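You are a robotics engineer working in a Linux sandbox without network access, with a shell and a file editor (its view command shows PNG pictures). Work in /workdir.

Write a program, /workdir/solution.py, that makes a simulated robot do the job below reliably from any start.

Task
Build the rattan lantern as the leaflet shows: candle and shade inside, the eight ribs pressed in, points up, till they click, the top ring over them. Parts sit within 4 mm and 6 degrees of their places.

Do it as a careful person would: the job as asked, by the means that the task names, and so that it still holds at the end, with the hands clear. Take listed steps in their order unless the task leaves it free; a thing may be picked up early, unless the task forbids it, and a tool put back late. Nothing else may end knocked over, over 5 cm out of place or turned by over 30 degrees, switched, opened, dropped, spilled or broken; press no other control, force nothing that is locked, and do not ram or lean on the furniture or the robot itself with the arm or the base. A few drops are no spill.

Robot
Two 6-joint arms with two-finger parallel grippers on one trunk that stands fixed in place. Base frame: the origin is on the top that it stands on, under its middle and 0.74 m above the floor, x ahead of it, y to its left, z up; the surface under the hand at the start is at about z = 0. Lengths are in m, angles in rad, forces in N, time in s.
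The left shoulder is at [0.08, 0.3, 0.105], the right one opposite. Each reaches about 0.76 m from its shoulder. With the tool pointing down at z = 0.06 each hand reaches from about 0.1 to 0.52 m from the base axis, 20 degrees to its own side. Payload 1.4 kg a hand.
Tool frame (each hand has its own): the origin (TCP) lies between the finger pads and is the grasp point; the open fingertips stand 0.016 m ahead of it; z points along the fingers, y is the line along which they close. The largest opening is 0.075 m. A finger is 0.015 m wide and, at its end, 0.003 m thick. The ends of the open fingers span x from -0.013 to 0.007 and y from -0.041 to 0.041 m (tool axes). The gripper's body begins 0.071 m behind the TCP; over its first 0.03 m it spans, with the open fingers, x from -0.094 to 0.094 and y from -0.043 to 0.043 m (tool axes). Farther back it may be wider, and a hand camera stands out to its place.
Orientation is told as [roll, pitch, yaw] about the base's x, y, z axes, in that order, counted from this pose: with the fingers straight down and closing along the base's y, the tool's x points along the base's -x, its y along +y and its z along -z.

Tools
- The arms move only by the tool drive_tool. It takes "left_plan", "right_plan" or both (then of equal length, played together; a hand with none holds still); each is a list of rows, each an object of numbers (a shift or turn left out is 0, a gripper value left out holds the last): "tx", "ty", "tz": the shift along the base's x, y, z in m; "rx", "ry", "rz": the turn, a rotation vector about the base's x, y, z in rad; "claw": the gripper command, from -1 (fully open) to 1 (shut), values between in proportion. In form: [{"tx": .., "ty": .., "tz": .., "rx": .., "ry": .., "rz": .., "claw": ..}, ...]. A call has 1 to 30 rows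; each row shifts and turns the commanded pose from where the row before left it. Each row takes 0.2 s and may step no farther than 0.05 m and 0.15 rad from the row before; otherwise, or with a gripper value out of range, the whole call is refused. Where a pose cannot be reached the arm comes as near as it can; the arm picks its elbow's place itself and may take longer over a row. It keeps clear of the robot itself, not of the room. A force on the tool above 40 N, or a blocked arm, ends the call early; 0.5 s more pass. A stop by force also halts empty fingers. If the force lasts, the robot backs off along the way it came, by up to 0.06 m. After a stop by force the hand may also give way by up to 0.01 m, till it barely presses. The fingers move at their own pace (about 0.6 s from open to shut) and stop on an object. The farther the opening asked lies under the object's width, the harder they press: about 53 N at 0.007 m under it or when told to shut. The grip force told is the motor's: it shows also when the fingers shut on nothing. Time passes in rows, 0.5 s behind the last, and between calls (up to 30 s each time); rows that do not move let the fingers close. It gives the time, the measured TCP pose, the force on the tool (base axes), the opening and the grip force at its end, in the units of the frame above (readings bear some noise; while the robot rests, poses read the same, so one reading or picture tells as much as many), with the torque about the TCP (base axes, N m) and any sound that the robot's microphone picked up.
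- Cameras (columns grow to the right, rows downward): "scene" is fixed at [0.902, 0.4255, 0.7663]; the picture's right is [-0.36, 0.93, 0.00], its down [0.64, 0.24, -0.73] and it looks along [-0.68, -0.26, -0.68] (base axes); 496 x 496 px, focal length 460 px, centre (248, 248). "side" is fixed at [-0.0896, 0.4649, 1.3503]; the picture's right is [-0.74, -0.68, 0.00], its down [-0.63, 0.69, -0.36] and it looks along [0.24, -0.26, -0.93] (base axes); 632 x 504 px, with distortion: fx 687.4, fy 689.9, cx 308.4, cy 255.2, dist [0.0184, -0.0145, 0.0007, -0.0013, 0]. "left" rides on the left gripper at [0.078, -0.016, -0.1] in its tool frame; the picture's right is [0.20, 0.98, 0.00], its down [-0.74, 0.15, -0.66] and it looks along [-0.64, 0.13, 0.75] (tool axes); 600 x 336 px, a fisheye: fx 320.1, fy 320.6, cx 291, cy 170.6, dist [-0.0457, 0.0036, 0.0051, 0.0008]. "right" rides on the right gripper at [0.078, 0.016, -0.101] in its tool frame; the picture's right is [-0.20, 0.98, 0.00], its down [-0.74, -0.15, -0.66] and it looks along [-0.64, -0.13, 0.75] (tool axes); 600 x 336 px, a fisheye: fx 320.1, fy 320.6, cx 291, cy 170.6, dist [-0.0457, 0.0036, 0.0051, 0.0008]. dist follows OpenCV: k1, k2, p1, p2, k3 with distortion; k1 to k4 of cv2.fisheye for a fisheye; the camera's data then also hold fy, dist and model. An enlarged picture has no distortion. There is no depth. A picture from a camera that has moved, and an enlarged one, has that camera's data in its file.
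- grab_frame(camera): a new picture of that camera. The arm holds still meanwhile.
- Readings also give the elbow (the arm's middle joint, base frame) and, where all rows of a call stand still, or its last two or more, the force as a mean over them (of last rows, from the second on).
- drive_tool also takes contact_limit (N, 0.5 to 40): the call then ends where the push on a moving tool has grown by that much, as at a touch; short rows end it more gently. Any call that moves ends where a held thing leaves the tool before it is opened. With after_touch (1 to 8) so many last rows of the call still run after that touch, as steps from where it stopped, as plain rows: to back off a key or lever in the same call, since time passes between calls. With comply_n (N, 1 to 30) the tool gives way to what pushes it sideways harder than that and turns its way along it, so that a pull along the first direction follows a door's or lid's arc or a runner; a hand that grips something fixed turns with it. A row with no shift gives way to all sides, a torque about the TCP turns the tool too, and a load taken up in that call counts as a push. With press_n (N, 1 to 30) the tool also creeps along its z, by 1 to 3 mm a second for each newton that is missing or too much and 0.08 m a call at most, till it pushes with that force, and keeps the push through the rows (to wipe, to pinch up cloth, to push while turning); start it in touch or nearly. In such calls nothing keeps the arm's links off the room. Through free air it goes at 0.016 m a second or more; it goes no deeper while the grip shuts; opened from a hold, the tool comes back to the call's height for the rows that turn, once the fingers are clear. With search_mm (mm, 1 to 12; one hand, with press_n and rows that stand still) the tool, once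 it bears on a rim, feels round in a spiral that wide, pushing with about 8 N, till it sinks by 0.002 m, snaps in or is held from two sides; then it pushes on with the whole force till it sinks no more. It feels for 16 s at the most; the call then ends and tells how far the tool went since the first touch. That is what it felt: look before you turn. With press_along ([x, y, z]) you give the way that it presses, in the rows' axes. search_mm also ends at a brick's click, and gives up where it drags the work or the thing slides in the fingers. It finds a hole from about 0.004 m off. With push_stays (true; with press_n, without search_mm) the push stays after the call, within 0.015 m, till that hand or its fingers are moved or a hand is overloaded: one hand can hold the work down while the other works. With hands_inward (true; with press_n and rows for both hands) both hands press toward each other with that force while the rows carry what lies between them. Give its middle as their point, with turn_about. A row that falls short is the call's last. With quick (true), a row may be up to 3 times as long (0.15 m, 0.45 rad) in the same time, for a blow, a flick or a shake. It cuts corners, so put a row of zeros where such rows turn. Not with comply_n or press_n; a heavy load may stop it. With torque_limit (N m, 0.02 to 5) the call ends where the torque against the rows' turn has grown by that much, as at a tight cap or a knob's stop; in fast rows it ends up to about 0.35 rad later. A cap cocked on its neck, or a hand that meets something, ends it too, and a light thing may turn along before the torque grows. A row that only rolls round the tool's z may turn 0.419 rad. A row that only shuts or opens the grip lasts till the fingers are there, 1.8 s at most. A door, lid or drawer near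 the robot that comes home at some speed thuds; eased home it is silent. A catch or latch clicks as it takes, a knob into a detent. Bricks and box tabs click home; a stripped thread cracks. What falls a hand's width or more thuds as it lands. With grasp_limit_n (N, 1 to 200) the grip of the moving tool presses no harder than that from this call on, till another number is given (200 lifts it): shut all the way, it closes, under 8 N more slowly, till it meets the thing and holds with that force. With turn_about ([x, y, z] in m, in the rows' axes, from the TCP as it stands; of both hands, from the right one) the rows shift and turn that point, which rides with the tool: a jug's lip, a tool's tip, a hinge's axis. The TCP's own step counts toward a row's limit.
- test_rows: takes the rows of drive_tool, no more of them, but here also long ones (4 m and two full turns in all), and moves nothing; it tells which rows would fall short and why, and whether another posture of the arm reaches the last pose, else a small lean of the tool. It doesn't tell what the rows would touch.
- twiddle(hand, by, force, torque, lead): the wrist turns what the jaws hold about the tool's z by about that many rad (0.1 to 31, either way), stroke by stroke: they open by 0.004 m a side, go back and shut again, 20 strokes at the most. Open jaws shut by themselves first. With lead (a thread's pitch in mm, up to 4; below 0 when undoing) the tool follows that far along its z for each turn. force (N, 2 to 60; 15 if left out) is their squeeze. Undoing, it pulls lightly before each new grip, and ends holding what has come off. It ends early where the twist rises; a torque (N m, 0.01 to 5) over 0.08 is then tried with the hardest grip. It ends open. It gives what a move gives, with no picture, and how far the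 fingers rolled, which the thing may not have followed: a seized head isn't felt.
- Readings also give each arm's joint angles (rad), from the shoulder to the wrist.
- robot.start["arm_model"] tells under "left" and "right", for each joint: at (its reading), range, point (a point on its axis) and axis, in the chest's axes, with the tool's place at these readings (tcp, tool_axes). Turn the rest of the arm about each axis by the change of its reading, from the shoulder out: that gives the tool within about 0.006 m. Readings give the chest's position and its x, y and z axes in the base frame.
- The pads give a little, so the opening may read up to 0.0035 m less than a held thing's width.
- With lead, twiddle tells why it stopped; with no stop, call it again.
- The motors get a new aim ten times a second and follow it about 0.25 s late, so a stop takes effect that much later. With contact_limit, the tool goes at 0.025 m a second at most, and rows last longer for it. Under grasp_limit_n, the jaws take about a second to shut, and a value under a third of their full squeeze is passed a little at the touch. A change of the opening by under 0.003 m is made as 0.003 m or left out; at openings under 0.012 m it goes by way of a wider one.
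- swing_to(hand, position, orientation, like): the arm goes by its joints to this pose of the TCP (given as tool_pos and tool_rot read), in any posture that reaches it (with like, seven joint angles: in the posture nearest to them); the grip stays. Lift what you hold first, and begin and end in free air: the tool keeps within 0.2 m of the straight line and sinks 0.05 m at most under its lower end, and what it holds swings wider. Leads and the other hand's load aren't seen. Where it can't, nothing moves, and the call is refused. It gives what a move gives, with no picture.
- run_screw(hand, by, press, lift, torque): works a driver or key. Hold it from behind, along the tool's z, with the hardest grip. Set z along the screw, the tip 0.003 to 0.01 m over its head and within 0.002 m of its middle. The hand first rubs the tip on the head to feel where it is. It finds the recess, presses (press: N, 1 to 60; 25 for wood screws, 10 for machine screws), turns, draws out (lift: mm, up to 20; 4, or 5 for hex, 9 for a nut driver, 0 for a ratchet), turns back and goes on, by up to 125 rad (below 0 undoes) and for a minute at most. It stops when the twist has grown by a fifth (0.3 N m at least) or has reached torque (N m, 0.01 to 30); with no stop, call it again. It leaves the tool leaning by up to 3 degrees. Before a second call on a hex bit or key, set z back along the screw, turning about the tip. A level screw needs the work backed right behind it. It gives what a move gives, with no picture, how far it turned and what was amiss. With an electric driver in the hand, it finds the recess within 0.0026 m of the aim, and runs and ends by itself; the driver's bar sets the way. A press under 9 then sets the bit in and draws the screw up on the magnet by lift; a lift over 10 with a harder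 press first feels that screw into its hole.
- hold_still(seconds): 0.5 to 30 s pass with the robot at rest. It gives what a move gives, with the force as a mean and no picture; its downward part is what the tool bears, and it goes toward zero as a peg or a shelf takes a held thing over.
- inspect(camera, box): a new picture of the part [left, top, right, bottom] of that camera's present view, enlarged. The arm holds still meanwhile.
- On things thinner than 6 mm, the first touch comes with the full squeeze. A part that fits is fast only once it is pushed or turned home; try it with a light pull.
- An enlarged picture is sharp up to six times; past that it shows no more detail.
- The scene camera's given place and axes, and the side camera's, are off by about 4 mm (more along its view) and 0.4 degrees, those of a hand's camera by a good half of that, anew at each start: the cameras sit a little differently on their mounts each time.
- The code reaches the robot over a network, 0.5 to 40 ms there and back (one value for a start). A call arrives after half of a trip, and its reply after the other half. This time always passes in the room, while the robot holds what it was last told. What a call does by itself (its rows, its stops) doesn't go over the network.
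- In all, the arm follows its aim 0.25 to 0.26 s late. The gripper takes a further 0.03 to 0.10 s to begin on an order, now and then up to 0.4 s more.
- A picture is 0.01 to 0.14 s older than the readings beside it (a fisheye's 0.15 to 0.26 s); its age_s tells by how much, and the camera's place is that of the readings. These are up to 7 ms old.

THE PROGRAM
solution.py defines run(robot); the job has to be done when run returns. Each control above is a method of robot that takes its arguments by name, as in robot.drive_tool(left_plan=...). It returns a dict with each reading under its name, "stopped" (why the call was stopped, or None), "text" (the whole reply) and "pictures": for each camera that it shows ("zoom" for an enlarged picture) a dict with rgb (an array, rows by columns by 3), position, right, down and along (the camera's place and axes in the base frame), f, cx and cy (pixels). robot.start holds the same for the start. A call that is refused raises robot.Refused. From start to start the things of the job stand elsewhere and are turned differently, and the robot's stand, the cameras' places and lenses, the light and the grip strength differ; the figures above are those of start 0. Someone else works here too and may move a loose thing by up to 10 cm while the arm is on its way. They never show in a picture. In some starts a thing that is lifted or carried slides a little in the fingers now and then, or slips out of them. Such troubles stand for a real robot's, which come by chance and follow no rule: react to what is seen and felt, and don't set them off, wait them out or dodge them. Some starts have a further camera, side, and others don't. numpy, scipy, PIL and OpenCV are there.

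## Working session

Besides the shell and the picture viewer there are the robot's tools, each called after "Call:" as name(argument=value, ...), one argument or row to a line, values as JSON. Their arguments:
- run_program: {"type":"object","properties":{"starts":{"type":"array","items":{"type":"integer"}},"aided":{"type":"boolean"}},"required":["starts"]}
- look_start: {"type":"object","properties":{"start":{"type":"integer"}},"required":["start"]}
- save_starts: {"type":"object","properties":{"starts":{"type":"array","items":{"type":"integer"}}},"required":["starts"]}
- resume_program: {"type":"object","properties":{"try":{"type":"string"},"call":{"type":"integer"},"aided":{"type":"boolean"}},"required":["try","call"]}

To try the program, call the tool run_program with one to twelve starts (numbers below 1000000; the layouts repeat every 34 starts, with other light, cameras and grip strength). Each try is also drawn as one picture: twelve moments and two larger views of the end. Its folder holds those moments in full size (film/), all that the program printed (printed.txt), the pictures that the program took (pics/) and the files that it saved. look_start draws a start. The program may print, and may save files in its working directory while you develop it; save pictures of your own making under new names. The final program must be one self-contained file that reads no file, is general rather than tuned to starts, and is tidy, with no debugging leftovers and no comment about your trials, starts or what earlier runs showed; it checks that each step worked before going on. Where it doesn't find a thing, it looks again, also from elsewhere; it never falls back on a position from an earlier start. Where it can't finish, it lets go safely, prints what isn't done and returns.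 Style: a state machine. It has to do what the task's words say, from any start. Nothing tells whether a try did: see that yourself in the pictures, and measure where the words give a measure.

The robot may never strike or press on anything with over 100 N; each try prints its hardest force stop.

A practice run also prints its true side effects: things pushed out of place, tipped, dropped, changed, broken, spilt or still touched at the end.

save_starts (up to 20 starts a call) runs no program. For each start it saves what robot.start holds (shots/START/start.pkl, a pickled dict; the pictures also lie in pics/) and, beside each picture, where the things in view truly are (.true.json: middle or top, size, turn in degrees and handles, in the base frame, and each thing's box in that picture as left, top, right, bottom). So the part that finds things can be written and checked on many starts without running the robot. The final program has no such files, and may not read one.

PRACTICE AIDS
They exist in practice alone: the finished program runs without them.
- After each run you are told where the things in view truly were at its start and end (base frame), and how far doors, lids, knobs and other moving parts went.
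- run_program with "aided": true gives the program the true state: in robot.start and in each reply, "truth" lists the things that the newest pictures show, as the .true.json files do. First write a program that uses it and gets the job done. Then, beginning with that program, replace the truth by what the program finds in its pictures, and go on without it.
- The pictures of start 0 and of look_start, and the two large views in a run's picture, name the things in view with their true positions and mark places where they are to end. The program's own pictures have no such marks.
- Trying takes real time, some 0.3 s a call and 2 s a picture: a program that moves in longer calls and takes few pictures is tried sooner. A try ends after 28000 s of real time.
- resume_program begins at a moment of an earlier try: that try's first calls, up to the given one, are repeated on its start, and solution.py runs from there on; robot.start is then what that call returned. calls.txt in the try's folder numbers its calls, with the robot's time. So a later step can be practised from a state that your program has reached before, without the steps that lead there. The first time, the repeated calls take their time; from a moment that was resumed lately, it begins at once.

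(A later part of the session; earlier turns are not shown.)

```bash
cd /workdir && cat src/e_plan.py
```

```text
# ---------------------------------------------------------------- what is where, and how to move it

@dataclass(eq=False)
class Part:
    kind: Kind
    pose: Pose
    doubt: np.ndarray = None

    def solid(self, margin=0.0):
        return self.kind.solid(self.pose, margin)

    @property
    def middle(self):
        return self.kind.middle(self.pose)


def those(kind, parts):
    return [part for part in parts if part.kind is kind]


@dataclass
class Method:
    """How a kind is handled.

    grips are hand poses in the part's frame; each may be spun round the part's axis. Their costs
    count for seating the part, and are infinite for those that only serve to move it elsewhere.
    The part rests at the height seat over the base's underside and meets its guide at mouth over
    that. It comes there by the stops (outward, upward), lined up at the last to within slack, and
    is lowered by the stages, which are heights over its seat. It may end so proud of it.
    """
    grips: Pose
    costs: np.ndarray
    spins: int
    width: float
    opening: float
    seat: float
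    mouth: float
    stops: tuple
    slack: float
    stages: tuple = (0.009, -0.003)
    proud: float = 0.0025


def grips_round(lean, short, height):
    """Grips across a round body, leaning from its axis, with the TCP so far short of the axis."""
    return Pose(np.outer(height, UP) - np.outer(short * np.sign(lean), AHEAD), tool_axes(0, rad(lean)))


def candle_method():
    lean, short, height = np.array(
        [(a, 0, 0.036) for a in range(-60, 76, 15)]
        + [(a, 0.008, h) for a in (-65, -90, -115, 65, 90, 115) for h in (0.014, 0.029, 0.044)]).T
    return Method(grips_round(lean, short, height), np.where(short, np.inf, 0.5 * (rad(lean) - 0.3) ** 2),
                  spins=36, width=2 * CANDLE_RADIUS, opening=0.066, seat=BASE_HEIGHT, mouth=0.0075,
                  stops=((0, 0.03), (0, 0.012)), slack=0.001)


def shade_method():
    lean, side, over = grid(rad(np.array([0, 10, 20, 30, 40, 50, 60, 68])), [-1, 1], [0, np.pi])
    height = SHADE_HEIGHT / 2 - np.where(lean < 1, 0.008, 0.003)
    grips = Pose(np.outer(side, SHADE_RIM * LEFT) + np.outer(height, UP), tool_axes(0, lean))
    return Method(Pose(SHADE_HEIGHT / 2 * UP, about(AHEAD, over)) @ grips,
                  np.where(over, np.inf, 3 * (lean - 0.45) ** 2),
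                  spins=24, width=2 * SHADE_WIRE + 0.001, opening=0.042, seat=BASE_HEIGHT, mouth=0.0075,
                  stops=((0, FLAME_TOP + 0.018), (0, 0.025), (0, 0.013)), slack=0.0015)


def rib_method():
    """A rib that lies can only be taken with the fingers' very ends."""
    neck = RIB_LENGTH - 0.013
    lean, short, height = np.array(
        [(a, 0.003, neck) for a in range(10, 70, 7)] + [(a, 0.011, neck) for a in (55, 65, 80)]
        + [(side * a, 0.011, h) for side in (-1, 1) for a in range(50, 131, 20)
           for h in (0.018, 0.045, 0.072, 0.099, 0.126)]).T
    return Method(grips_round(lean, short, height),
                  np.where(height == neck, (rad(lean) - 0.7) ** 2 + 100 * short, np.inf),
                  spins=36, width=0.012, opening=0.032, seat=BASE_HEIGHT - HOLE_DEPTH, mouth=HOLE_DEPTH,
                  stops=((0.022, HOLE_DEPTH + 0.025), (0, HOLE_DEPTH + 0.004)), slack=0.001,
                  stages=(HOLE_DEPTH + 0.0015, 0.005), proud=0.001)


def ring_method():
    lean, side, spin = grid(rad(np.arange(10, 51, 10)), [-1, 1], rad(np.array([0, 15, 30])))
    tips = 0.016 * np.cos(lean) + 0.007 * np.sin(lean)
    places = np.outer(side, (RING_RADIUS + RING_BORE) / 2 * LEFT) + np.outer(tips + 0.002, UP)
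    stand_out = RIB_LENGTH - HOLE_DEPTH - SHADE_HEIGHT
    return Method(Pose(np.zeros(3), about(UP, spin)) @ Pose(places, tool_axes(0, lean)),
                  2 * (lean - 0.35) ** 2,
                  spins=8, width=RING_RADIUS - RING_BORE, opening=0.058, seat=BASE_HEIGHT + SHADE_HEIGHT,
                  mouth=stand_out, stops=((0, stand_out + 0.02), (0, stand_out + 0.005)), slack=0.0012,
                  stages=(0.031, 0.025, 0.019, 0.013, 0.007, 0.0005))


METHODS = {CANDLE: candle_method(), SHADE: shade_method(), RIB: rib_method(), RING: ring_method()}
TABLE = Block(Pose(np.zeros(3)), [-1, -2, -1], [2, 2, BOARD])
BACKDROP = 0.165
UNSEEN = Block(Pose(np.zeros(3)), [0.13, -2, -1], [2, 2, 0.165])


class World:
    """The base, the parts that are built in, those that lie about, and what stands round them.

    tried lists the hand poses with which a part was to be taken; a second try had better differ.
    """

    def __init__(self, base):
        self.base, self.built, self.loose, self.racks, self.tried = base, [], [], [], []
        self.open_seats = [Part(kind, base @ Pose(place + method.seat * UP))
                           for kind, method in METHODS.items()
                           for place in (HOLES if kind is RIB else np.zeros((1, 3)))]
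        self.board = base.p + lattice(np.linspace(-0.1, 0.14, 12), np.linspace(-0.38, 0.38, 30), [0])

    def backdrop(self, shift=0.0):
        """The space behind the board, where the leaflet stands."""
        front = Pose(self.base.p + BACKDROP * AHEAD + shift, about(LEFT, 0.45))
        return Block(front, [0, -0.45, 0], [0.4, 0.45, 0.28])

    def screens(self, but=None, margin=0.0):
        """The solids that can hide something."""
        parts = [Part(BASE, self.base)] + self.built + self.loose
        return [part.solid(margin) for part in parts if part is not but] + self.racks

    def obstacles(self, but=None, leeway=0.0):
        """All that the arms keep clear of; that includes the space behind the board and beside it."""
        flames = [Drum(part.pose, 0.006, 0, FLAME_TOP)
                  for part in those(CANDLE, self.built + self.loose) if part is not but]
        collar = Drum(self.base, COLLAR_OUTER, 0, BASE_HEIGHT + 0.008)
        sides = [Block(Pose(self.base.p), [0.03, y, -1], [1, y + 0.6, 0.14]) for y in (-1.06, 0.46)]
        return self.screens(but) + flames + sides + MAST + [collar, self.backdrop(leeway * AHEAD)]

    def twins(self, kind, but=None):
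        return [part.solid(0.002) for part in those(kind, self.built + self.loose) if part is not but]

    def missing(self, kind):
        return len(those(kind, self.open_seats)) - len(those(kind, self.loose))

    def racks_under(self, parts):
        """Ribs that stand on the board stand in a rack, which runs on to the next of them."""
        feet = np.array([rib.pose.p * [1, 1, 0] for rib in those(RIB, parts)
                         if rib.pose.tilt < 0.3 and norm(rib.pose.p - self.base.p) > BASE_RADIUS])
        rows = [sorted(feet - foot, key=norm)[:2][-1] for foot in feet]
        return [Block(Pose(foot, about(UP, bearing(row))), [-0.03, -0.016, 0], [0.03, 0.016, 0.035])
                for foot, row in zip(feet, rows)]

    def note_racks(self):
        self.racks += [new for new in self.racks_under(self.loose)
                       if all(norm(rack.pose.p - new.pose.p) > 0.02 for rack in self.racks)]

    def shape(self, pose, eye):
        """The outline of the lantern as far as it is built, for a base at this pose."""
        edges = base_shape(pose, eye)
        for rib in those(RIB, self.built):
            edges += rib_waist(pose @ self.base.inverse @ rib.pose, eye)
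        return edges

    def stops(self, seat):
        """The shifts from a seat to the stops on the way to it."""
        out = unit((seat.pose.p - self.base.p) * [1, 1, 0])
        return [outward * out + upward * UP for outward, upward in METHODS[seat.kind].stops]

    def wish_for(self, seat, unlike=()):
        """The view that is needed to line a part up with its seat, with the base for reference."""
        kind, low = seat.kind, METHODS[seat.kind].mouth + 0.002
        points = kind.rims(seat.pose, (low, low + (0.045 if kind is RIB else kind.height)))
        base = self.base.at(1.15 * HOLES + (BASE_HEIGHT + 0.001) * UP)
        return Wish(points, 0.25 + kind.radius, 45, unlike, base, self.twins(kind))

    def free_places(self, part, arm):
        """Poses near this arm in which the part could rest on the board, clear of everything else."""
        kind, random = part.kind, arm.rig.random
        places = self.base.p + random.uniform([-0.08, -0.3, 0], [0.1, 0.34, 0], (8000, 3))
        places = places[np.argsort(norm(places - arm.foot, axis=1) > 0.52, kind="stable")[:4000]]
        count = len(places)
        lying = random.random(count) < max(0.9 * (part.pose.tilt > 1), {RIB: 1, CANDLE: 0.3}.get(kind, 0))
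        axes = about(heading(random.uniform(-np.pi, np.pi, count)), lying * np.pi / 2)
        middles = places + np.outer(np.where(lying, kind.radius, kind.height / 2), UP)
        poses = Pose(middles, axes) @ Pose(-kind.height / 2 * UP)
        balls = kind.balls(Pose(np.zeros(3)))
        gaps = nearest(self.obstacles(part), poses.at(balls[:, :3])) - balls[:, 3]
        return [poses[k] for k in np.flatnonzero(gaps.min(-1) > 0.025)[:60]]


@dataclass
class Plan:
    """Take the part with this grip, lift it so far, and bring it to the goal by these shifts."""
    cost: float
    arm: Arm
    part: Part
    grip: Pose
    lift: float
    goal: Pose = None
    stops: list = None
    seat: Part = None


APPROACH, NEAR = Pose([0, 0, -0.075]), Pose([0, 0, -0.03])
LIFTS = (0.12, 0.08, 0.05)
ASIDE = [0.05 * UP]


def spun(part, pose, grips):
    """Each grip spun round the part's axis; for a pose that lies, counted from straight above."""
    count = METHODS[part.kind].spins
    angles = bearing(pose.R[2]) * (pose.tilt > 1) + np.arange(count) * 2 * np.pi / count
    return Pose(np.zeros(3), about(UP, angles)) @ grips[:, None]


def lifted(pose, hands, height):
    """A standing part is drawn out along its axis."""
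    return hands.shifted(height * (pose.z if pose.tilt < 0.35 else UP))


def strain(arm, passes, solids, width, floor):
    """How awkward it is for the arm to go through these arrays of hand poses; inf where it can't.

    The fingertips may graze the floor; the rest of the arm keeps well over it.
    """
    angles, room = zip(*map(arm.linkage.inverse, passes))
    room = np.min(room, axis=0)
    q, able = angles[0], room > 0.1
    cost = 0.08 / np.maximum(room, 0.1) + 0.6 * (q[..., 4] - np.pi / 2) ** 2 + 0.1 * q[..., 5] ** 2
    gap = np.full(cost.shape, 0.02)
    for hands in passes:
        if able.any():
            centres, radii = arm.balls(hands[able], width)
            height = centres[..., 2] - radii - floor
            fingers = np.s_[..., len(LINK_RADII):len(LINK_RADII) + 2 * len(FINGER)]
            height[fingers] += 0.0155
            cost[able] += 0.8 * (height[fingers].min(-1) < 0.014)
            gaps = arm.clearance(hands[able], solids, width) * (height.min(-1) > 0.012)
            gap[able] = np.minimum(gap[able], gaps)
            able &= gap > 0.001
    return np.where(able, cost + 3 * (1 - gap / 0.02) ** 2, np.inf)


def pickings(world, arm, part, grips):
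    """For each grip, the cost, the spun grip and the lift of the best way to take the part.

    Where a part has rolled behind the board, a finger may go there too.
    """
    method, grips = METHODS[part.kind], spun(part, part.pose, grips)
    hands = part.pose @ grips
    rims = part.kind.rims(part.pose)
    floor = min(BOARD, rims[:, 2].min())
    solids = world.obstacles(part, max(0, rims[:, 0].max() + 0.018 - world.base.p[0] - BACKDROP))
    reached = [arm.linkage.inverse(lifted(part.pose, hands, height))[1] > 0.15 for height in LIFTS]
    lift = np.select(reached, LIFTS, LIFTS[-1])
    passes = [hands, hands @ APPROACH, lifted(part.pose, hands, lift[..., None])]
    cost = strain(arm, passes, solids, method.opening, floor) + 4 * (LIFTS[0] - lift)
    for old in world.tried:
        cost += 2 * np.exp(-(norm(hands.p - old.p, axis=-1) / 0.02) ** 2
                           - (norm(hands.R - old.R, axis=(-2, -1)) / 0.5) ** 2)
    best = np.arange(len(cost)), cost.argmin(1)
    return cost[best], grips[best], lift[best]


def placings(world, arm, part, grips, goal, stops):
    """For each grip, the cost and the hand pose of the best way to put the part down at the goal."""
    method = METHODS[part.kind]
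    hands = goal @ spun(part, goal, grips)
    passes = [hands, hands.shifted(stops[0]), hands.shifted(0.035 * UP)]
    cost = strain(arm, passes, world.obstacles(part), method.width + 0.012, BOARD)
    if part.kind is RIB and goal.tilt < 1:
        able = np.isfinite(cost)
        cost[able] += 1.5 * sum(~arm.can_press(hands[able], force) for force in (17, 23))
    best = np.arange(len(cost)), cost.argmin(1)
    return cost[best], hands[best]


def enters(part, seat):
    """Whether a part stands in the guide of this seat."""
    off = part.pose.p - seat.pose.p
    return norm(off[:2]) < 0.008 and off[2] < METHODS[part.kind].mouth and part.pose.tilt < 0.2


def blindness(world, arm, seat, hand, grips):
    """For each grip, a cost if neither the other arm's camera nor the arm's own could watch the seat."""
    wish, worker, watcher = world.wish_for(seat), arm.solid(hand), arm.other
    hands, missed = watcher.vantages(wish, world.screens() + [worker])
    free = watcher.clearance(hands[:360], world.obstacles() + [TABLE, worker], 0) > 0.035
    hidden = np.r_[missed[:360][free], [1] * 3][:3].mean()
    foot = (grips @ arm.chain.mount).inverse.p
    lens = arm.rig.lenses[arm.side]
    sheltered = hidden_by(world.screens(), wish.needed, (hand @ arm.chain.mount).p).mean()
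    return 5 * hidden * np.where(lens.inside(lens.project(foot), 10), 0.3 + 0.7 * sheltered, 1)


def cheapest(plans):
    return min((plan for plan in plans if np.isfinite(plan.cost)), key=lambda plan: plan.cost, default=None)


class Planner:
    """Plans for one seat. The more chance, the more its plans differ from time to time."""

    def __init__(self, world, rig, parts, seat, chance):
        self.world, self.rig, self.parts, self.seat, self.chance = world, rig, parts, seat, chance
        method = METHODS[seat.kind]
        fit = np.isfinite(method.costs)
        self.grips, self.stops, self.seatings = method.grips[fit], world.stops(seat), {}
        for arm in rig.arms.values():
            cost, hands = placings(world, arm, parts[0], self.grips, seat.pose, self.stops)
            if np.isfinite(cost).any():
                if seat.kind is RIB:
                    cost = cost + blindness(world, arm, seat, hands[cost.argmin()], self.grips)
                self.seatings[arm] = cost + method.costs[fit], hands

    def join(self, arm, part, taking, putting, *target):
        (first, grips, lifts), (second, hands) = taking, putting
        cost = first + second + self.chance * self.rig.random.random(len(first))
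        k = cost.argmin()
        return Plan(cost[k], arm, part, grips[k], lifts[k], hands[k] @ grips[k].inverse, *target)

    def direct(self, parts):
        """The best way to bring one of these parts straight to the seat, or None."""
        return cheapest(self.join(arm, part, pickings(self.world, arm, part, self.grips), putting,
                                  self.stops, self.seat)
                        for arm, putting in self.seatings.items() for part in parts)

    def indirect(self):
        """The best way to lay a part down elsewhere so that it can be seated from there, or None."""
        plans = []
        for part, arm in product(self.parts[:2], self.rig.arms.values()):
            cost, grips, lifts = pickings(self.world, arm, part, METHODS[part.kind].grips)
            best = np.argsort(cost)[:min(np.isfinite(cost).sum(), 8)]
            for place in self.world.free_places(part, arm) if len(best) else []:
                putting = placings(self.world, arm, part, grips[best], place, ASIDE)
                plans.append(self.join(arm, part, (cost[best], grips[best], lifts[best]), putting, ASIDE))
                if np.isfinite(plans[-1].cost):
                    plans[-1].cost += self.prospect(part, place)
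        return cheapest(plans)

    def prospect(self, part, place):
        """The cost of seating the part if it lay at this place."""
        pose, part.pose = part.pose, place
        plan = self.direct([part])
        part.pose = pose
        return 20 if plan is None else plan.cost


def rank_seats(world, rig):
    """Put those of the ribs' seats first that would be much harder to fill with the others filled."""
    seats, ribs = those(RIB, world.open_seats), those(RIB, world.loose)
    grips = METHODS[RIB].grips[np.isfinite(METHODS[RIB].costs)]
    supply = {arm: np.mean([min(pickings(world, arm, rib, grips)[0].min(), 5) for rib in ribs])
              for arm in rig.arms.values()}

    def effort(seat, filled):
        later = copy(world)
        later.built = world.built + [other for other in filled if other is not seat]
        seatings = Planner(later, rig, ribs, seat, 0).seatings
        return min([cost.min() + supply[arm] for arm, (cost, _) in seatings.items()] + [20])

    foot = min(supply, key=supply.get).foot
    world.open_seats[:len(seats)] = sorted(
        seats, key=lambda seat: effort(seat, []) - effort(seat, seats) - 3 * norm(seat.pose.p - foot))


def replan(world, arm, part, grip, seat):
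    """A way to put down a part that is held with this grip: at the seat, or with None anywhere free."""
    stops, plans = world.stops(seat) if seat else ASIDE, []
    for place in [seat.pose] if seat else world.free_places(part, arm):
        cost, hands = placings(world, arm, part, grip[None], place, stops)
        goal = hands[0] @ grip.inverse
        plans.append(Plan(cost[0] + 2 * place.tilt, arm, part, grip, 0, goal, stops, seat))
    return cheapest(plans)
```

```bash
cd /workdir && cat src/f_sight.py; cat dev/brief.py dev/stops.py; cat dev/hook.py dev/drop.py dev/plant.py; cat dev/opt.py 2>/dev/null; cat build.sh
```

```text
# ---------------------------------------------------------------- looking for and at parts

NARROW = 0.004
CERTAIN = 0.7
NO_POINTS = np.zeros((0, 3))
BASE_PLAY = spread_of(0.001, 0.0002, 0.002, 0.012)


class Sight:
    """Moves the cameras about and keeps the world up to date with what they see."""

    def __init__(self, rig):
        self.rig, self.world, self.base_doubt = rig, None, None
        self.calibrated = self.surveyed = False

    def obstacles(self):
        known = self.world.obstacles() if self.world else MAST
        return known + [TABLE if self.surveyed else UNSEEN]

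    def park(self, arm, away_from=(), showing=NO_POINTS):
        """Draw an arm back, clear of these solids and leaving these points to the fixed cameras."""
        rests = arm.rests()
        cost = np.linspace(0, 0.15, len(rests.p))
        if away_from:
            cost += 10 * np.maximum(0.1 - arm.clearance(rests, away_from), 0)
        for eye, _ in self.rig.fixed.values() if len(showing) else []:
            cost += [arm.solid(rests[k]).hides(showing, eye.p).mean() for k in range(len(cost))]
        if not arm.go_to_any(rests[np.argsort(cost)], self.obstacles(), 0.01, NARROW):
            raise Trouble(f"the {arm.side} arm finds no way back")

    def aim_at(self, arm, wish, avoiding=()):
        """Bring an arm's camera to the wished view; tell whether it got there."""
        screens = [arm.other.solid()] + (self.world.screens() if self.world else [])
        hands = arm.vantages(wish, screens)[0]
        return arm.go_to_any(hands, self.obstacles() + list(avoiding), 0.03, NARROW)

    def find_base(self):
        """Look with the fixed cameras, the arms out of their way; failing that, with the hands'."""
        rig = self.rig
        middle = lattice(np.linspace(0.24, 0.4, 7), np.linspace(-0.3, 0.3, 21), [BOARD])
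        for arm in rig.arms.values():
            self.park(arm, showing=middle)
        if any(map(self.spot_base, rig.fixed)):
            return
        for arm in rig.arms.values():
            for inward in 0.15, 0.3, 0.0:
                spot = arm.foot + 0.25 * AHEAD - inward * np.sign(arm.foot[1]) * LEFT
                if self.aim_at(arm, Wish(spot + 2 * HOLES, 0.4, 60)) and self.spot_base(arm.side):
                    return
            self.park(arm)
        raise Trouble("the lantern's base is not in sight")

    def spot_base(self, name):
        """Look for the base with one camera; tell whether it showed. The top ring is much like it."""
        for place in base_places(self.rig.frame(name))[:3]:
            pose = Pose(place)
            if self.rig.sees(name, BASE.rims(pose), []) > 0.6:
                view = self.rig.zoom(name, BASE.rims(pose), 0.015)
                base, ring = (Fit([view], kind.shape, pose, spread_of(0.012, spin=kind.spin))
                              for kind in (BASE, RING))
                if base.support > max(0.55, ring.support):
                    self.world, self.base_doubt = World(base.pose), base.doubt
                    return True
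        return False

    def learn_from_base(self, name):
        """Better a camera's pose by a look at the base, if that shows well."""
        base = self.world.base
        eye, doubt = self.rig.eye(name)
        if self.rig.sees(name, BASE.rims(base), []) > 0.4:
            margin = 0.01 + 2 * np.sqrt(carried_to(doubt, eye.p, base.p).diagonal()[:3].max())
            fit = Fit([self.rig.zoom(name, BASE.rims(base), margin)], base_shape, base, spread_of())
            if fit.seen.sum() > max(0.5 * fit.expected.sum(), 70):
                self.rig.learn(fit)

    def calibrate(self):
        """Let every camera see the base, the hands' from several sides."""
        base = self.world.base
        holes = base.at(HOLES + (BASE_HEIGHT + 0.001) * UP)
        for arm in self.rig.arms.values():
            eyes = []
            while len(arm.chain.sightings) < 4:
                if len(eyes) == 9:
                    raise Trouble(f"the {arm.side} camera does not make out the base")
                if self.aim_at(arm, Wish(holes, 0.3, 55, eyes)):
                    self.learn_from_base(arm.side)
                eyes.append(self.rig.eye(arm.side)[0].p)
            self.park(arm, showing=BASE.rims(base))
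        self.settle_base()
        for name in self.rig.fixed:
            self.learn_from_base(name)
        self.calibrated = True

    def settle_base(self):
        """Shift and turn the base to where it best agrees with what both arms have seen."""
        base, chains = self.world.base, [arm.chain for arm in self.rig.arms.values()]
        firmness, pull = map(sum, zip(*(chain.pull_on(base) for chain in chains)))
        step = self.base_doubt @ np.linalg.solve(np.eye(6) + firmness @ self.base_doubt, pull)
        self.world = World(base.nudged(step))
        for chain in chains:
            chain.follow(self.world.base @ base.inverse)

    def follow_base(self, views):
        """If the lantern shows to have been pushed aside, move it in the world too."""
        world, rig = self.world, self.rig
        rims = BASE.rims(world.base)
        zooms = [rig.zoom(name, rims, 0.03) for name in rig.fixed if rig.sees(name, rims, []) > 0.5]
        views = self.best_views(views + zooms, Part(BASE, world.base))
        screens = [part.solid(-0.001) for part in world.built + world.loose]
        fit = Fit(views, world.shape, world.base, spread_of(0.012, 0.001, 0.005, 0.04), screens, grain=0.003)
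        if fit.support > 0.5 and norm(fit.pose.p - world.base.p) > 0.005:
            for part in world.built + world.open_seats:
                part.pose = fit.pose @ world.base.inverse @ part.pose
            world.base = fit.pose

    def sweep(self, spots):
        """Pictures of the table round each of these spots, from the arms that are near it."""
        views, tent = [], np.vstack([0.11 * heading(np.arange(6) * np.pi / 3) + 0.04 * UP, [0.15 * UP]])
        for arm in self.rig.arms.values():
            eyes = []
            for spot in spots:
                far, farther = (norm(spot - one.foot) for one in (arm, arm.other))
                for elevation in (65, 50, 45) if far <= farther else (50,) if far < 0.6 else ():
                    if self.aim_at(arm, Wish(spot + tent, 0.4, elevation, eyes[-2:])):
                        views.append(self.rig.frame(arm.side))
                        eyes.append(views[-1].pose.p)
            if eyes:
                self.park(arm, showing=np.array(spots))
        return views + [self.rig.frame(name) for name in self.rig.fixed]

    def survey(self, focus, wanted):
        """Look round the focus first, then all over the table, till every loose part is known."""
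        world, self.surveyed, views = self.world, False, []
        along = world.base.p + lattice([-0.03], [-0.27, 0.0, 0.22, 0.42], [0])
        beside = world.base.p + lattice([-0.16, 0.08], [-0.35, -0.1, 0.15, 0.4], [0])
        for spots in [[focus]] * (focus is not None) + [along, beside]:
            views = views[-8:] + self.sweep(spots)
            if focus is not None:
                self.follow_base(views)
            self.confirm(views, world.loose)
            for kind in METHODS:
                if world.missing(kind):
                    self.search(views, kind)
            if not any(map(world.missing, METHODS)):
                break
        self.surveyed = True
        if not those(wanted, world.loose):
            raise Trouble(f"no loose {wanted.name} is in sight")

    def best_views(self, views, part):
        """Those of the views that show most of a part, and most sharply."""
        points = part.kind.rims(part.pose, np.linspace(0, part.kind.height, 4))

        def worth(view):
            hidden = hidden_by(view.arms + self.world.screens(part), points, view.pose.p)
            shown = view.lens.inside(view.project(points)) & ~hidden
            return shown.mean() ** 2 / view.blur_at(part.middle)

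        return sorted(views, key=worth)[:-6:-1]

    def fit_part(self, views, part, doubt):
        world, kind = self.world, part.kind
        return Fit(views, kind.shape, part.pose, doubt, world.screens(part), world.twins(kind, part))

    def confirm(self, views, parts):
        """Forget those of the loose parts that these views show not to be in their places."""
        for part in list(parts):
            doubt = part.doubt + spread_of(0.002, 0.001, 0.02)
            fit = self.fit_part(self.best_views(views, part), part, doubt)
            if fit.support < 0.4 and fit.expected.sum() > (120 if part.kind is RIB else 70):
                self.world.loose.remove(part)

    def glance(self, but):
        """See with the fixed cameras that the bulky parts which the arms pass by have not been moved."""
        bulky = [part for part in self.world.loose if part.kind in (CANDLE, SHADE) and part is not but]
        if bulky:
            points = np.vstack([part.kind.rims(part.pose) for part in bulky])
            names = [name for name in self.rig.fixed if self.rig.sees(name, points, []) > 0.5]
            self.confirm([self.rig.zoom(name, points, 0.03) for name in names], bulky if names else [])
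        for part in set(bulky) - set(self.world.loose):
            raise Trouble(f"the {part.kind.name} has been moved")

    def search(self, views, kind):
        """Add the missing parts of a kind that the views show, standing or fallen; doubtful ones last."""
        world, finds = self.world, []
        volume = Volume(views, kind, world.board, world.screens(margin=0.003))
        for tilt in STANDING, FALLEN:
            wanted = world.missing(kind)
            if wanted:
                taken = world.screens() + MAST + [world.backdrop(0.012 * UP)]
                found = volume.candidates(taken, tilt)[:wanted + 3]
                guesses = {Part(kind, pose): merit for merit, pose in found if merit > 0.5 * found[0][0]}
                for guess, merit in guesses.items():
                    finds.append((self.try_guess(views, guess, list(guesses)[:wanted - 1]), merit))
                    if wanted == 1 and finds[-1][0].support > CERTAIN:
                        break
                self.adopt(kind, finds, 0.52)
        self.adopt(kind, finds, 0.4)

    def adopt(self, kind, finds, support):
        """Take the best of these fits with their merits for loose parts, if they have this support.

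        Any long brown edge is much like a fallen rib, so that has to show its band too.
        """
        world = self.world
        for fit, _ in sorted(finds, key=lambda find: -find[0].proof * find[1]):
            body = kind.balls(fit.pose)[:, :3]
            apart = all(np.median(other.solid().distance(body)) > 0 for other in world.loose + world.built)
            marked = kind is not RIB or fit.pose.tilt < 0.5 or kind.rightness(fit) > 0.19
            if fit.proof > 0.5 and fit.support > support and apart and marked and world.missing(kind):
                world.loose.append(Part(kind, fit.pose, fit.doubt))
        world.note_racks()

    def try_guess(self, views, guess, guesses):
        """The best fit near a guess, which the other guesses may hide.

        Of a fallen part the guess doesn't tell which end is which, nor of a stout one how it is turned.
        """
        world, kind, fits = self.world, guess.kind, []
        views = self.best_views(views, guess)
        twins = world.twins(kind) + [other.solid(0.002) for other in guesses if other is not guess]
        screens = world.screens() + world.racks_under([guess])
        fallen, stout = guess.pose.tilt > 1, kind.radius > 0.02
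        fine = spread_of(0.005, 0.005, 0.08, max(kind.spin, 0.008 / kind.height * fallen))
        fine[:3, :3] += np.outer(guess.pose.z, guess.pose.z) * (0.008 * fallen * (not stout)) ** 2

        def fit_near(pose, doubt, grain=0.003):
            doubt = carried_to(doubt, kind.middle(pose), pose.p)
            return Fit(views, kind.shape, pose, doubt, screens, twins, grain)

        for angle in (0, 0.8, -0.8, 1.6) if fallen and stout else (0,):
            pose = Pose(guess.middle, about(UP, angle) @ guess.pose.R) @ Pose(-kind.height / 2 * UP)
            fits.append(fit_near(fit_near(pose, 6 * fine, 0.008).pose if stout else pose, fine))
            if fits[-1].support > CERTAIN:
                break
        fits = [max(fits, key=lambda fit: fit.proof)]
        if fallen and kind.mark:
            fits.append(fit_near(kind.flipped(fits[0].pose if stout else guess.pose), fine))
        return max(fits, key=lambda fit: fit.proof + kind.rightness(fit))

    def face(self, arm, part, unlike):
        """Bring the arm's camera near a loose part, on another side than the given eye."""
        kind = part.kind
        points = kind.rims(part.pose, np.linspace(0.25, 1, 4) * kind.height)
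        distance = 0.15 + kind.radius + kind.height / 3
        return self.aim_at(arm, Wish(points, distance, 45, [unlike], twins=self.world.twins(kind, part)))

    def refind(self, arm, part, first=False):
        """Place a loose part as this arm's camera now sees it; tell how far that is from before.

        The first look has to show it; a later one only must not show it gone.
        """
        view = self.rig.zoom(arm.side, part.kind.rims(part.pose), 0.025)
        doubt = part.doubt + first * carried_to(view.doubt, view.pose.p, part.pose.p)
        view.doubt = spread_of(0.0003, 0.0003, 0.001, 0.001)
        fits = [self.fit_part([view], part, doubt + carried_to(extra, part.middle, part.pose.p))
                for extra in (spread_of(0.002, 0.002, 0.008, 0.02), spread_of(0.008, 0.002, 0.03, 0.1))]
        fit = fits[int(fits[1].support > fits[0].support + 0.15)]
        least = 0.45 if part.kind is RIB else 0.36
        if fit.support < least if first else fit.seen.sum() < 0.32 * (fit.expected.sum() - 6):
            self.world.loose.remove(part)
            raise Trouble(f"the {part.kind.name} is not where it was seen")
        if part.pose.tilt > 1 and part.kind.rightness(fit) < -0.17:
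            part.pose, part.doubt = part.kind.flipped(fit.pose), spread_of(0.003, 0.002, 0.03, 0.05)
            raise Trouble(f"the {part.kind.name} lies the other way round")
        if fit.support < 0.5 and not first:
            return 0.0
        before, part.pose, part.doubt = part.middle, fit.pose, fit.doubt
        return norm(part.middle - before)

    def post(self, watcher, seat, avoiding, unlike=()):
        return self.aim_at(watcher, self.world.wish_for(seat, unlike), avoiding)

    def anchored(self, name, part):
        """An enlarged view of a part at the lantern, posed by the lantern in it; None if it can't be."""
        world, kind = self.world, part.kind
        points = kind.rims(part.pose, (0.02, 0.07) if kind is RIB else None)
        if self.rig.sees(name, points, world.screens(part)) < 0.3:
            return None
        view = self.rig.zoom(name, np.vstack([points, BASE.rims(world.base)]), 0.012)
        view.doubt = view.doubt + carried_to(BASE_PLAY, world.base.p, view.pose.p)
        screens = [other.solid(-0.001) for other in world.built + world.loose] + [part.solid(0.003)]
        fit = Fit([view], world.shape, world.base, spread_of(), screens, grain=0.002)
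        if fit.support < 0.4:
            return None
        view.pose, view.doubt = fit.poses()[1], fit.eye_doubts[0] + spread_of(5e-5, 5e-5, 1e-4, 1e-4)
        return view

    def measure(self, part, seat, watcher, extra, sure):
        """A fit of a part near its seat, from more sides till its place is sure to this much."""
        names, views, fit = list(self.rig.lenses), [], None
        for more in range(3):
            if more and not self.post(watcher, seat, extra, [view.pose.p for view in views]):
                continue
            views += filter(None, (self.anchored(name, part) for name in names))
            names = [watcher.side]
            for doubt in part.doubt, 4 * part.doubt + spread_of(0.008, 0.006, 0.08):
                fit = self.fit_part(views, part, doubt)
                if fit.supports[:1].sum() > 0.55 or fit.support > 0.45:
                    break
            else:
                fit = None
            if fit is not None and np.linalg.eigvalsh(fit.doubt[:2, :2]).max() < sure ** 2:
                break
        return fit


import sys,re
for d in sys.argv[1:]:
    print('==',d); cur=''
    for l in open(d+'/log.txt'):
        m=re.match(r'\[ *(\d+) c(\d+)\] +(.*)',l)
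        if not m: continue
        t,c,x=m.groups()
        if x.startswith('plan'):
            print(cur); g=re.match(r'plan (c\S+) (\w)\w+ part (\[.*?\]) lean (\d+) lift (\S+) goal \[(.*?), (.*?),.*seat (\w)',x).groups()
            import math; cur=f'c{c} {g[0]} {g[1]} ln{g[3]} h{math.degrees(math.atan2(float(g[6]),float(g[5]))):.0f}{"" if g[7]=="T" else " ASIDE"}'
        elif x.startswith('STATE approach'): cur+=' '+x.split()[2]
        elif x.startswith('miss'): cur+=' m'+','.join(x.split('[')[1].split(']')[0].split(', ')[:2])
        elif x.startswith('refind'): cur+=' r%.0f'%float(x.split()[2])
        elif x.startswith('STATE insert'): cur+=' INS'
        elif x.startswith('STATE survey'): cur+=' SURVEY'
        elif x.startswith('!!'): cur+=' <'+x[3:].split('[')[0].replace(' None','').split(' ',1)[1][:40].strip()+' '+x.split(']')[0].split(',')[-1].strip()+'>'
        elif x.startswith('PRINT'): cur+=f' **c{c} '+x[6:70]+'**'
    print(cur)
import sys,re,glob
for d in sorted(glob.glob(f'runs/{sys.argv[1]}_*')):
    Ls=open(d+'/log.txt').read().split('\n'); plan=''
    for i,l in enumerate(Ls):
        if ' plan c' in l: plan=l; p=i
        if '!!' in l and re.search(sys.argv[2],l):
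            print('==',d[-9:],re.sub(r' +',' ',plan)[:175])
            for x in [x for x in Ls[p:i] if re.search(r'mv |edge|f\d+ rib',x)][-3:]: print('     ',re.sub(r' +',' ',x)[:150])
            print('     ',re.sub(r' +',' ',re.sub(r'\(the readings.*?one','',l))[:150])

# ================= dev hooks
import pickle,sys,types,time,os,traceback
_T0=time.time(); _LOG=open('log.txt','w'); _N=[0]; _TAG=['']; _OPT=dict(STOP=None,NOSIDE=False,RESUME=None,VIEWS=False)
exec(open('/workdir/dev/opt.py').read())
def L(*a): print(f'[{time.time()-_T0:4.0f} c{_N[0]}]',*a,file=_LOG,flush=True)
def mm(x): return np.round(np.asarray(x)*1e3,1).tolist()
class Counting:
    def __init__(s,robot): s.r=robot; s.start=robot.start; s.Refused=robot.Refused
    def __getattr__(s,k):
        f=getattr(s.r,k)
        def g(**kw):
            _N[0]+=1; r=f(**kw)
            if k!='drive_tool' and r.get('heard'): L('   !! x',r.get('heard'),k)
            if k=='test_rows' and 'fall short' in r['text']: L('   !! t short',r['text'][:250])
            if k=='drive_tool':
                sd='left' if 'left_plan' in kw else 'right'; s.last=r
                if r.get('heard') or r['stopped'] or 'out of reach' in r['text']: L('   !!',sd,r.get('heard'),r['stopped'],r[sd+'_force'],r['text'][r['text'].find('_elbow'):][:900] if r['stopped'] or 'out of reach' in r['text'] else '')
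            return r
        return g
def _mod():
    m=sys.modules.setdefault('<run_path>',types.ModuleType('<run_path>')); m.__dict__.update({k:v for k,v in globals().items() if isinstance(v,(type,types.FunctionType))})
class _P(pickle.Pickler):
    def persistent_id(s,o): return o.name if isinstance(o,Kind) else None
class _U(pickle.Unpickler):
    def persistent_load(s,n): return globals()[n.upper()]
def _keep(job,name):
    _mod(); r=job.rig.robot; job.rig.robot=None
    _P(open(f'st_{_N[0]}_{name}.pkl','wb')).dump((job,_N[0],name)); job.rig.robot=r
_K=[0]
def _draw(fit,k):
    v=fit.views[k]; im=v.rgb.copy()
    for t in fit.traces():
        if t.index==k:
            for u in t.uv: cv2.circle(im,tuple(int(a) for a in np.round(u*8)),10,(0,255,255),-1,cv2.LINE_AA,3)
    cv2.putText(im,f'{v.name} {fit.seen[k]:.0f}/{fit.expected[k]}',(3,im.shape[0]-8),0,.7,(255,255,0),2)
    return im
_fi=Fit.__init__
def _fit(s,views,shape,pose,doubt,*a,**k):
    _fi(s,views,shape,pose,doubt,*a,**k); _K[0]+=1; nm=shape.__name__.replace('_shape','')
    if not doubt.any(): d=carried=views[0].pose.gap(s.poses()[1]); txt=f'eye {mm(norm(d[:3]))} {mm(norm(d[3:]))}'
    else: txt=f'at {mm(s.pose.p)} d {mm(s.pose.p-pose.p)} tilt {np.round(np.degrees(s.pose.z[:2]),1).tolist()} sd {mm(np.sqrt(s.doubt.diagonal()[:4]))}'
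    L(f'   f{_K[0]} {nm} {s.support:.2f}',' '.join(f'{v.name[:2]}{int(a)}/{int(b)}' for v,a,b in zip(views,s.seen,s.expected) if b or len(views)<5),txt)
    if len(views)<=5:
        for k in range(len(views)): cv2.imwrite(f'f{_K[0]:03d}_{nm}_{k}.jpg',_draw(s,k)[...,::-1],[1,80])
Fit.__init__=_fit
def _wrap(cls,name,before=None,after=None):
    f=getattr(cls,name)
    def g(s,*a,**k):
        if before: before(s,*a,**k)
        r=f(s,*a,**k)
        if after: after(s,r,*a,**k)
        return r
    g.__name__=name; setattr(cls,name,g)
class _Stop(BaseException): pass
def _state(name):
    def b(s):
        L('STATE',name,s.plan.part.kind.name+' '+s.plan.arm.side+f' w{mm(s.plan.arm.width)}' if s.plan and name!='choose' else '')
        if name in('choose','survey','carry','align','insert'): _keep(s,name)
        if _OPT['STOP'] and _OPT['STOP'](s,name): raise _Stop()
    return b
for _n in 'begin calibrate survey choose approach grasp carry align insert press release check lay_aside recover finish give_up'.split(): _wrap(Job,_n,_state(_n))
_wrap(Job,'choose',None,lambda s,r: s.plan and r==s.approach and L(f'  plan c{s.plan.cost:.1f} {s.plan.arm.side} part {mm(s.plan.part.pose.p)} lean {180-np.degrees(s.plan.grip.tilt):.0f} lift {s.plan.lift} goal {mm(s.plan.goal.p-s.world.base.p)} seat {s.plan.seat is not None} q',np.degrees(s.plan.arm.linkage.inverse(s.plan.goal@s.plan.grip)[0]).round().tolist()))
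def _rel(job,v): return mm(v@about(UP,bearing(job.plan.goal.p-job.plan.arm.foot)))
_wrap(Job,'miss',None,lambda s,r,stop,sure: L('  miss rtz',_rel(s,s.plan.part.pose.p-s.plan.goal.p-stop),'turn',round(np.degrees(r[1]),1)))
_JOB=[None]
def _mv(s,r,*goals,**k):
    j=_JOB[0]; ex=f' part rtz {_rel(j,(s.hand@j.held).p-j.plan.goal.p)}' if j.held is not None and k.get('touching') else ''
    L(f'   mv {s.side[0]} err',mm(s.hand.p-goals[-1].p),'lag',mm(s.lag),'F',s.rig.robot.last[s.side+'_force'],ex)
_wrap(Arm,'move',None,_mv)
_wrap(Arm,'travel',None,lambda s,r,goal,*a,**k: L(f'   tr {s.side[0]} {r} to',mm(goal.p),'err',mm(s.hand.p-goal.p)))
_wrap(Volume,'candidates',None,lambda s,r,*a,**k: L('   cand',s.kind.name,[(round(float(m),2),np.round(p.p*1e3).astype(int).tolist(),round(np.degrees(p.tilt))) for m,p in r[:11 if s.kind is RIB else 4]]))
def _sv(s,views,parts):
    if _OPT['VIEWS'] and len(views)>2:
        import copy; _mod(); vs=[copy.copy(v) for v in views]
        for v in vs: v.log=None; v.__dict__.pop('clear',None)
        _P(open(f'views_{_N[0]}.pkl','wb')).dump((vs,s.world))
        if _OPT['VIEWS']=='stop': raise _Stop()
_wrap(Sight,'confirm',_sv)
_wrap(Sight,'refind',None,lambda s,r,arm,part,first=False: L('  refind',first,mm(r)))
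_print=print
def print(*a,**k):
    _print(*a,**k)
    if 'file' not in k: L('PRINT',*a)
def run(robot):
    robot=Counting(robot)
    if _OPT['NOSIDE']: robot.start['pictures'].pop('side',None)
    if _OPT['RESUME']:
        _mod(); job,_N[0],name=_U(open(_OPT['RESUME'],'rb')).load(); job.rig.robot=robot
    else: job,name=Job(robot),'begin'
    _JOB[0]=job
    try: job.run(getattr(job,name))
    except _Stop: print('stopped')
    except Exception: print(traceback.format_exc()[-900:])
    print(f'{time.time()-_T0:.0f} s, {_N[0]} calls')

_wrap(Sight,'settle_base',lambda s: L('base before',mm(s.world.base.p),np.degrees(bearing(s.world.base.R[:,0])).round(2),mm(np.sqrt(s.base_doubt.diagonal()))),lambda s,r: L('base after',mm(s.world.base.p),np.degrees(bearing(s.world.base.R[:,0])).round(2)))
_run0=run
def run(robot):
    _run0(robot); import resource; L('RSS',resource.getrusage(0).ru_maxrss//1024)
_rt=Kind.rightness
def _rightness(s,fit):
    r=_rt(s,fit)
    if s.mark and fit.pose.tilt>1: L(f'   rightness {r:.2f} own {fit.boldness(s.mark):.2f}')
    return r
Kind.rightness=_rightness
_wrap(Job,'slip_off_edge',None,lambda s,r,h: L('  edge err',mm(s.plan.arm.hand.p-r.p),mm(s.plan.arm.width)))
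_wrap(Sight,'follow_base',None,lambda s,r,v: L('  base now',mm(s.world.base.p)))

# ===== injected drops
_R=np.random.default_rng(int(time.time()*1e6)%2**32+os.getpid()); _D=dict(armed=None,seen=set(),state='')
def _arm_drop(job):
    key=len(job.world.built); kind=job.plan.part.kind.name
    _D['armed']=None
    if key not in _D['seen'] or _OPT.get('AGAIN'):
        _D['seen'].add(key)
        if _R.random()<_OPT['DROP'].get(kind,0): _D['armed']='grasp' if _R.random()<_OPT.get('LIFT',0.3) else 'carry'
for _n in 'choose approach grasp carry align recover'.split():
    def _b(s,_n=_n):
        _D['state']=_n
        if _n=='grasp' or (_n=='carry' and _OPT['RESUME'] and not _D['seen']): _arm_drop(s)
    _wrap(Job,_n,_b)
_call=Rig.call
def _dcall(s,control,**k):
    j=_JOB[0]
    if control=='drive_tool' and _D['armed']==_D['state'] and j.held is not None and len(k.get(j.plan.arm.side+'_plan',[]))>4:
        arm=j.plan.arm; rows=k[arm.side+'_plan']; N=len(rows)
        _D['armed']=None; n=min(max(int(N*_R.uniform(*_OPT.get('WHEN',(0.3,1.05)))),1),N); rows=rows[:n]
        for row in rows: arm.aim=arm.aim.nudged(np.array([row[x] for x in ROW_KEYS]))
        rows[-1]['claw']=float(np.clip(1-2*(arm.width+0.012)/OPEN_WIDTH,-1,1))
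        r=_call(s,control,**{arm.side+'_plan':rows}); p=j.in_hand().pose
        if r['stopped']: arm.aim=arm.reading
        print('DROP',j.plan.part.kind.name,_D['state'],n,N,np.round((p.p-j.world.base.p)*1e3).tolist())
        arm.grip(0); raise Trouble('dropped')
    return _call(s,control,**k)
Rig.call=_dcall

# ===== planted ribs
_R2=np.random.default_rng(int(time.time()*1e6)%2**32+os.getpid()); _WANT=list(_OPT['PLANT']); _SEEN=set()
def _target(job,what):
    body=dict(mast=MAST[0],**{s:a.plinth for s,a in job.rig.arms.items()})
    while True:
        a=np.pi/2+_R2.normal(0,0.45); go=-heading(a-np.pi/2); mid=np.array([0.2,_R2.uniform(-0.42,0.42),0.006])
        for k in range(130):
            pts=mid+np.outer(np.linspace(-0.5,0.5,25)*RIB_LENGTH,heading(a))
            hit=[n for n,b in body.items() if b.distance(pts).min()<0.009]
            if hit: break
            mid=mid+0.002*go
        if hit==[what] and mid[0]>0.0 and mid[1]>-0.3:
            d=heading(a+np.pi*_R2.integers(2)); R=np.c_[np.cross(UP,d),UP,d]; R=np.c_[np.cross(R[:,1],d),R[:,1],d]
            return Pose(mid-RIB_LENGTH/2*d+0.012*UP,R)
_carry=Job.carry
def carry(s):
    key=len(s.world.built); plan=s.plan; arm=plan.arm
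    if plan.part.kind is RIB and key not in _SEEN and _WANT and plan.seat is not None and s.in_hand().pose.tilt<0.5:
        _SEEN.add(key); grip=s.held.inverse
        for what in _WANT:
            for k in range(60):
                goal=_target(s,what); hands=goal@spun(plan.part,goal,grip[None])
                cost=strain(arm,[hands,hands.shifted(0.04*UP)],s.world.obstacles(plan.part),0.03,0.0)[0]
                if cost.min()<4: break
            else: continue
            hand=hands[0][cost.argmin()]
            s.travel(hand.shifted(0.04*UP)); s.check_grip(); arm.move(hand,step=0.01,touching=True); arm.grip(0.028); _WANT.remove(what)
            print('PLANT',what,np.round(RIB.middle(goal)[:2]*1e3).tolist())
            arm.move(hand.shifted(0.04*UP)); arm.grip(0); raise Trouble('dropped')
    return _carry(s)
Job.carry=carry
_OPT.update(DROP=dict(candle=0.3,shade=0.3,rib=0.35,ring=0.4),LIFT=0.1,PLANT=['mast'])
#!/bin/bash
# usage: build.sh [extra files appended]
cd /workdir; cat src/*.py "$@" > solution.py
```

```bash
cd /workdir && grep -n "PRINT\|!!" runs/048_start3419/log.txt | cut -c1-260 | tail -50
```

```text
405:[ 786 c403]    !! left snap None [-4.0, 2.3, 14.8] 
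431:[ 821 c427] PRINT DROP rib grasp 8 10 [49.0, -298.0, 94.0]
432:[ 822 c428] PRINT grasp: dropped
543:[ 947 c537]    !! right snap None [-2.8, -3.9, 18.6] 
569:[ 972 c561]    !! right thud None [0.3, -1.9, 0.0] 
570:[ 972 c561] PRINT DROP rib carry 15 30 [-143.0, -17.0, 167.0]
571:[ 973 c562] PRINT carry: dropped
656:[1097 c644]    !! right snap None [0.0, -1.4, 13.7] 
683:[1131 c670] PRINT DROP rib carry 9 30 [-129.0, -110.0, 96.0]
684:[1132 c671] PRINT carry: dropped
791:[1268 c757]    !! left snap None [-2.6, 1.1, 12.3] 
822:[1306 c786]    !! left thud None [0.1, -0.9, 0.8] 
823:[1306 c786] PRINT DROP rib carry 12 27 [-203.0, -202.0, 123.0]
824:[1306 c787] PRINT carry: dropped
900:[1417 c859]    !! left snap None [-2.9, 1.4, 17.0] 
938:[1460 c899] PRINT DROP rib carry 13 15 [-20.0, -87.0, 42.0]
939:[1461 c900] PRINT carry: dropped
1076:[1703 c1059]    !! right snap None [-0.7, -0.3, 16.3] 
1095:[1719 c1074]    !! t short left hand would fall short: row 4 (row 4: the arm would meet the robot's body; short by 0.012 m and 0.0 rad; no clear posture reaches the last pose from here)
1096:[1719 c1074] PRINT grasp: a move is out of the left arm's reach
1133:[1761 c1121]    !! t short left hand would fall short: row 1, 2, 3 (row 1: the arm would meet the robot's body; short by 0.007 m and 0.0 rad; no clear posture reaches the last pose from here; it does with the tool turned by [-0.367, -0.384, -0.035] rad ab
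1134:[1761 c1121] PRINT grasp: a move is out of the left arm's reach
1136:[1762 c1123]    !! t short left hand would fall short: row 1, 2, 3, 4, 5, 6, 7, 8, 9, 10, 11 (row 1: the arm would meet the robot's body; short by 0.018 m and 0.035 rad; another posture of the arm reaches the last pose)
1140:[1766 c1123] PRINT recover: the left arm finds no way back
1142:[1768 c1125]    !! t short left hand would fall short: row 1, 2, 3, 4, 5, 6, 7, 8, 9, 10, 11 (row 1: the arm would meet the robot's body; short by 0.018 m and 0.035 rad; another posture of the arm reaches the last pose)
1143:[1770 c1126]    !! t short left hand would fall short: row 1 (row 1: the arm would meet the robot's body; short by 0.002 m and 0.052 rad; another posture of the arm reaches the last pose)
1144:[1770 c1126] PRINT recover: a move is out of the left arm's reach
1146:[1770 c1128]    !! t short left hand would fall short: row 1, 2, 3, 4, 5, 6, 7, 8, 9, 10, 11 (row 1: the arm would meet the robot's body; short by 0.018 m and 0.035 rad; another posture of the arm reaches the last pose)
1149:[1776 c1129]    !! t short left hand would fall short: row 1 (row 1: the arm would meet the robot's body; short by 0.007 m and 0.052 rad; another posture of the arm reaches the last pose)
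1150:[1776 c1129] PRINT recover: a move is out of the left arm's reach
1152:[1776 c1131]    !! t short left hand would fall short: row 1, 2, 3, 4, 5, 6, 7, 8, 9, 10, 11 (row 1: the arm would meet the robot's body; short by 0.018 m and 0.035 rad; another posture of the arm reaches the last pose)
1153:[1778 c1132]    !! t short left hand would fall short: row 1 (row 1: the arm would meet the robot's body; short by 0.005 m and 0.052 rad; another posture of the arm reaches the last pose)
1154:[1778 c1132] PRINT recover: a move is out of the left arm's reach
1156:[1778 c1134]    !! t short left hand would fall short: row 1, 2, 3, 4, 5, 6, 7, 8, 9, 10, 11 (row 1: the arm would meet the robot's body; short by 0.018 m and 0.035 rad; another posture of the arm reaches the last pose)
1158:[1782 c1135]    !! t short left hand would fall short: row 1 (row 1: the arm would meet the robot's body; short by 0.004 m and 0.052 rad; another posture of the arm reaches the last pose)
1159:[1782 c1135] PRINT recover: a move is out of the left arm's reach
1161:[1782 c1137]    !! t short left hand would fall short: row 1, 2, 3, 4, 5, 6, 7, 8, 9, 10, 11 (row 1: the arm would meet the robot's body; short by 0.018 m and 0.035 rad; another posture of the arm reaches the last pose)
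1165:[1787 c1137] PRINT recover: the left arm finds no way back
1167:[1789 c1139]    !! t short left hand would fall short: row 1, 2, 3, 4, 5, 6, 7, 8, 9, 10, 11 (row 1: the arm would meet the robot's body; short by 0.018 m and 0.035 rad; another posture of the arm reaches the last pose)
1171:[1793 c1139] PRINT recover: the left arm finds no way back
1173:[1794 c1141]    !! t short left hand would fall short: row 1, 2, 3, 4, 5, 6, 7, 8, 9, 10, 11 (row 1: the arm would meet the robot's body; short by 0.018 m and 0.035 rad; another posture of the arm reaches the last pose)
1177:[1799 c1141] PRINT recover: the left arm finds no way back
1179:[1801 c1143]    !! t short left hand would fall short: row 1, 2, 3, 4, 5, 6, 7, 8, 9, 10, 11 (row 1: the arm would meet the robot's body; short by 0.018 m and 0.035 rad; another posture of the arm reaches the last pose)
1181:[1805 c1144]    !! t short left hand would fall short: row 1 (row 1: the arm would meet the robot's body; short by 0.012 m and 0.035 rad; another posture of the arm reaches the last pose)
1182:[1805 c1144] PRINT recover: a move is out of the left arm's reach
1184:[1805 c1146]    !! t short left hand would fall short: row 1, 2, 3, 4, 5, 6, 7, 8, 9, 10, 11 (row 1: the arm would meet the robot's body; short by 0.018 m and 0.035 rad; another posture of the arm reaches the last pose)
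1188:[1810 c1146] PRINT recover: the left arm finds no way back
1190:[1811 c1147]    !! t short left hand would fall short: row 1, 2, 3, 4, 5, 6, 7, 8, 9, 10, 11 (row 1: the arm would meet the robot's body; short by 0.018 m and 0.035 rad; another posture of the arm reaches the last pose)
1195:[1817 c1149] PRINT Not done: rib, rib, ring
1196:[1817 c1149] PRINT 1817 s, 1149 calls
```

```bash
cd /workdir && grep -n "PRINT\|!!" runs/048_start3429/log.txt | cut -c1-260 | tail -40
```

```text
113:[ 329 c113] PRINT DROP candle carry 7 10 [-34.0, 49.0, 65.0]
114:[ 330 c114] PRINT carry: dropped
266:[ 547 c250] PRINT DROP rib carry 8 28 [-141.0, -67.0, 77.0]
267:[ 548 c251] PRINT carry: dropped
349:[ 675 c333]    !! right snap None [-1.2, -1.8, 15.8] 
381:[ 716 c363] PRINT PLANT mast [68.0, 10.0]
383:[ 717 c366] PRINT carry: dropped
465:[ 871 c446]    !! right snap None [-1.3, -1.5, 17.6] 
530:[ 939 c507]    !! right snap None [-0.5, -0.6, 16.6] 
634:[1065 c612]    !! left snap None [-3.6, 4.8, 16.6] 
687:[1118 c666]    !! left snap None [-1.6, 1.3, 15.9] 
762:[1216 c739]    !! right snap None [-0.4, 0.8, 13.9] 
870:[1368 c856]    !! left None stopped in row 2 (left hand): the force on the tool passed its limit at 43 N (the readings are from after the stop); the commanded pose is now the measured one [-0.3, 1.8, 4.9] _elbow: [0.029, 0.3299, 0.361]
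887:[1375 c863] PRINT release: the left arm did not arrive
890:[1378 c868] PRINT recover: the left arm did not arrive
892:[1379 c871] PRINT recover: the left arm did not arrive
894:[1380 c874] PRINT recover: the left arm did not arrive
896:[1381 c877] PRINT recover: the left arm did not arrive
898:[1382 c880] PRINT recover: the left arm did not arrive
900:[1383 c883] PRINT recover: the left arm did not arrive
902:[1385 c886] PRINT recover: the left arm did not arrive
904:[1386 c889] PRINT recover: the left arm did not arrive
906:[1387 c892] PRINT recover: the left arm did not arrive
908:[1388 c895] PRINT recover: the left arm did not arrive
910:[1389 c898] PRINT recover: the left arm did not arrive
913:[1392 c902] PRINT Not done: rib, rib, ring
914:[1392 c902] PRINT 1392 s, 902 calls
```

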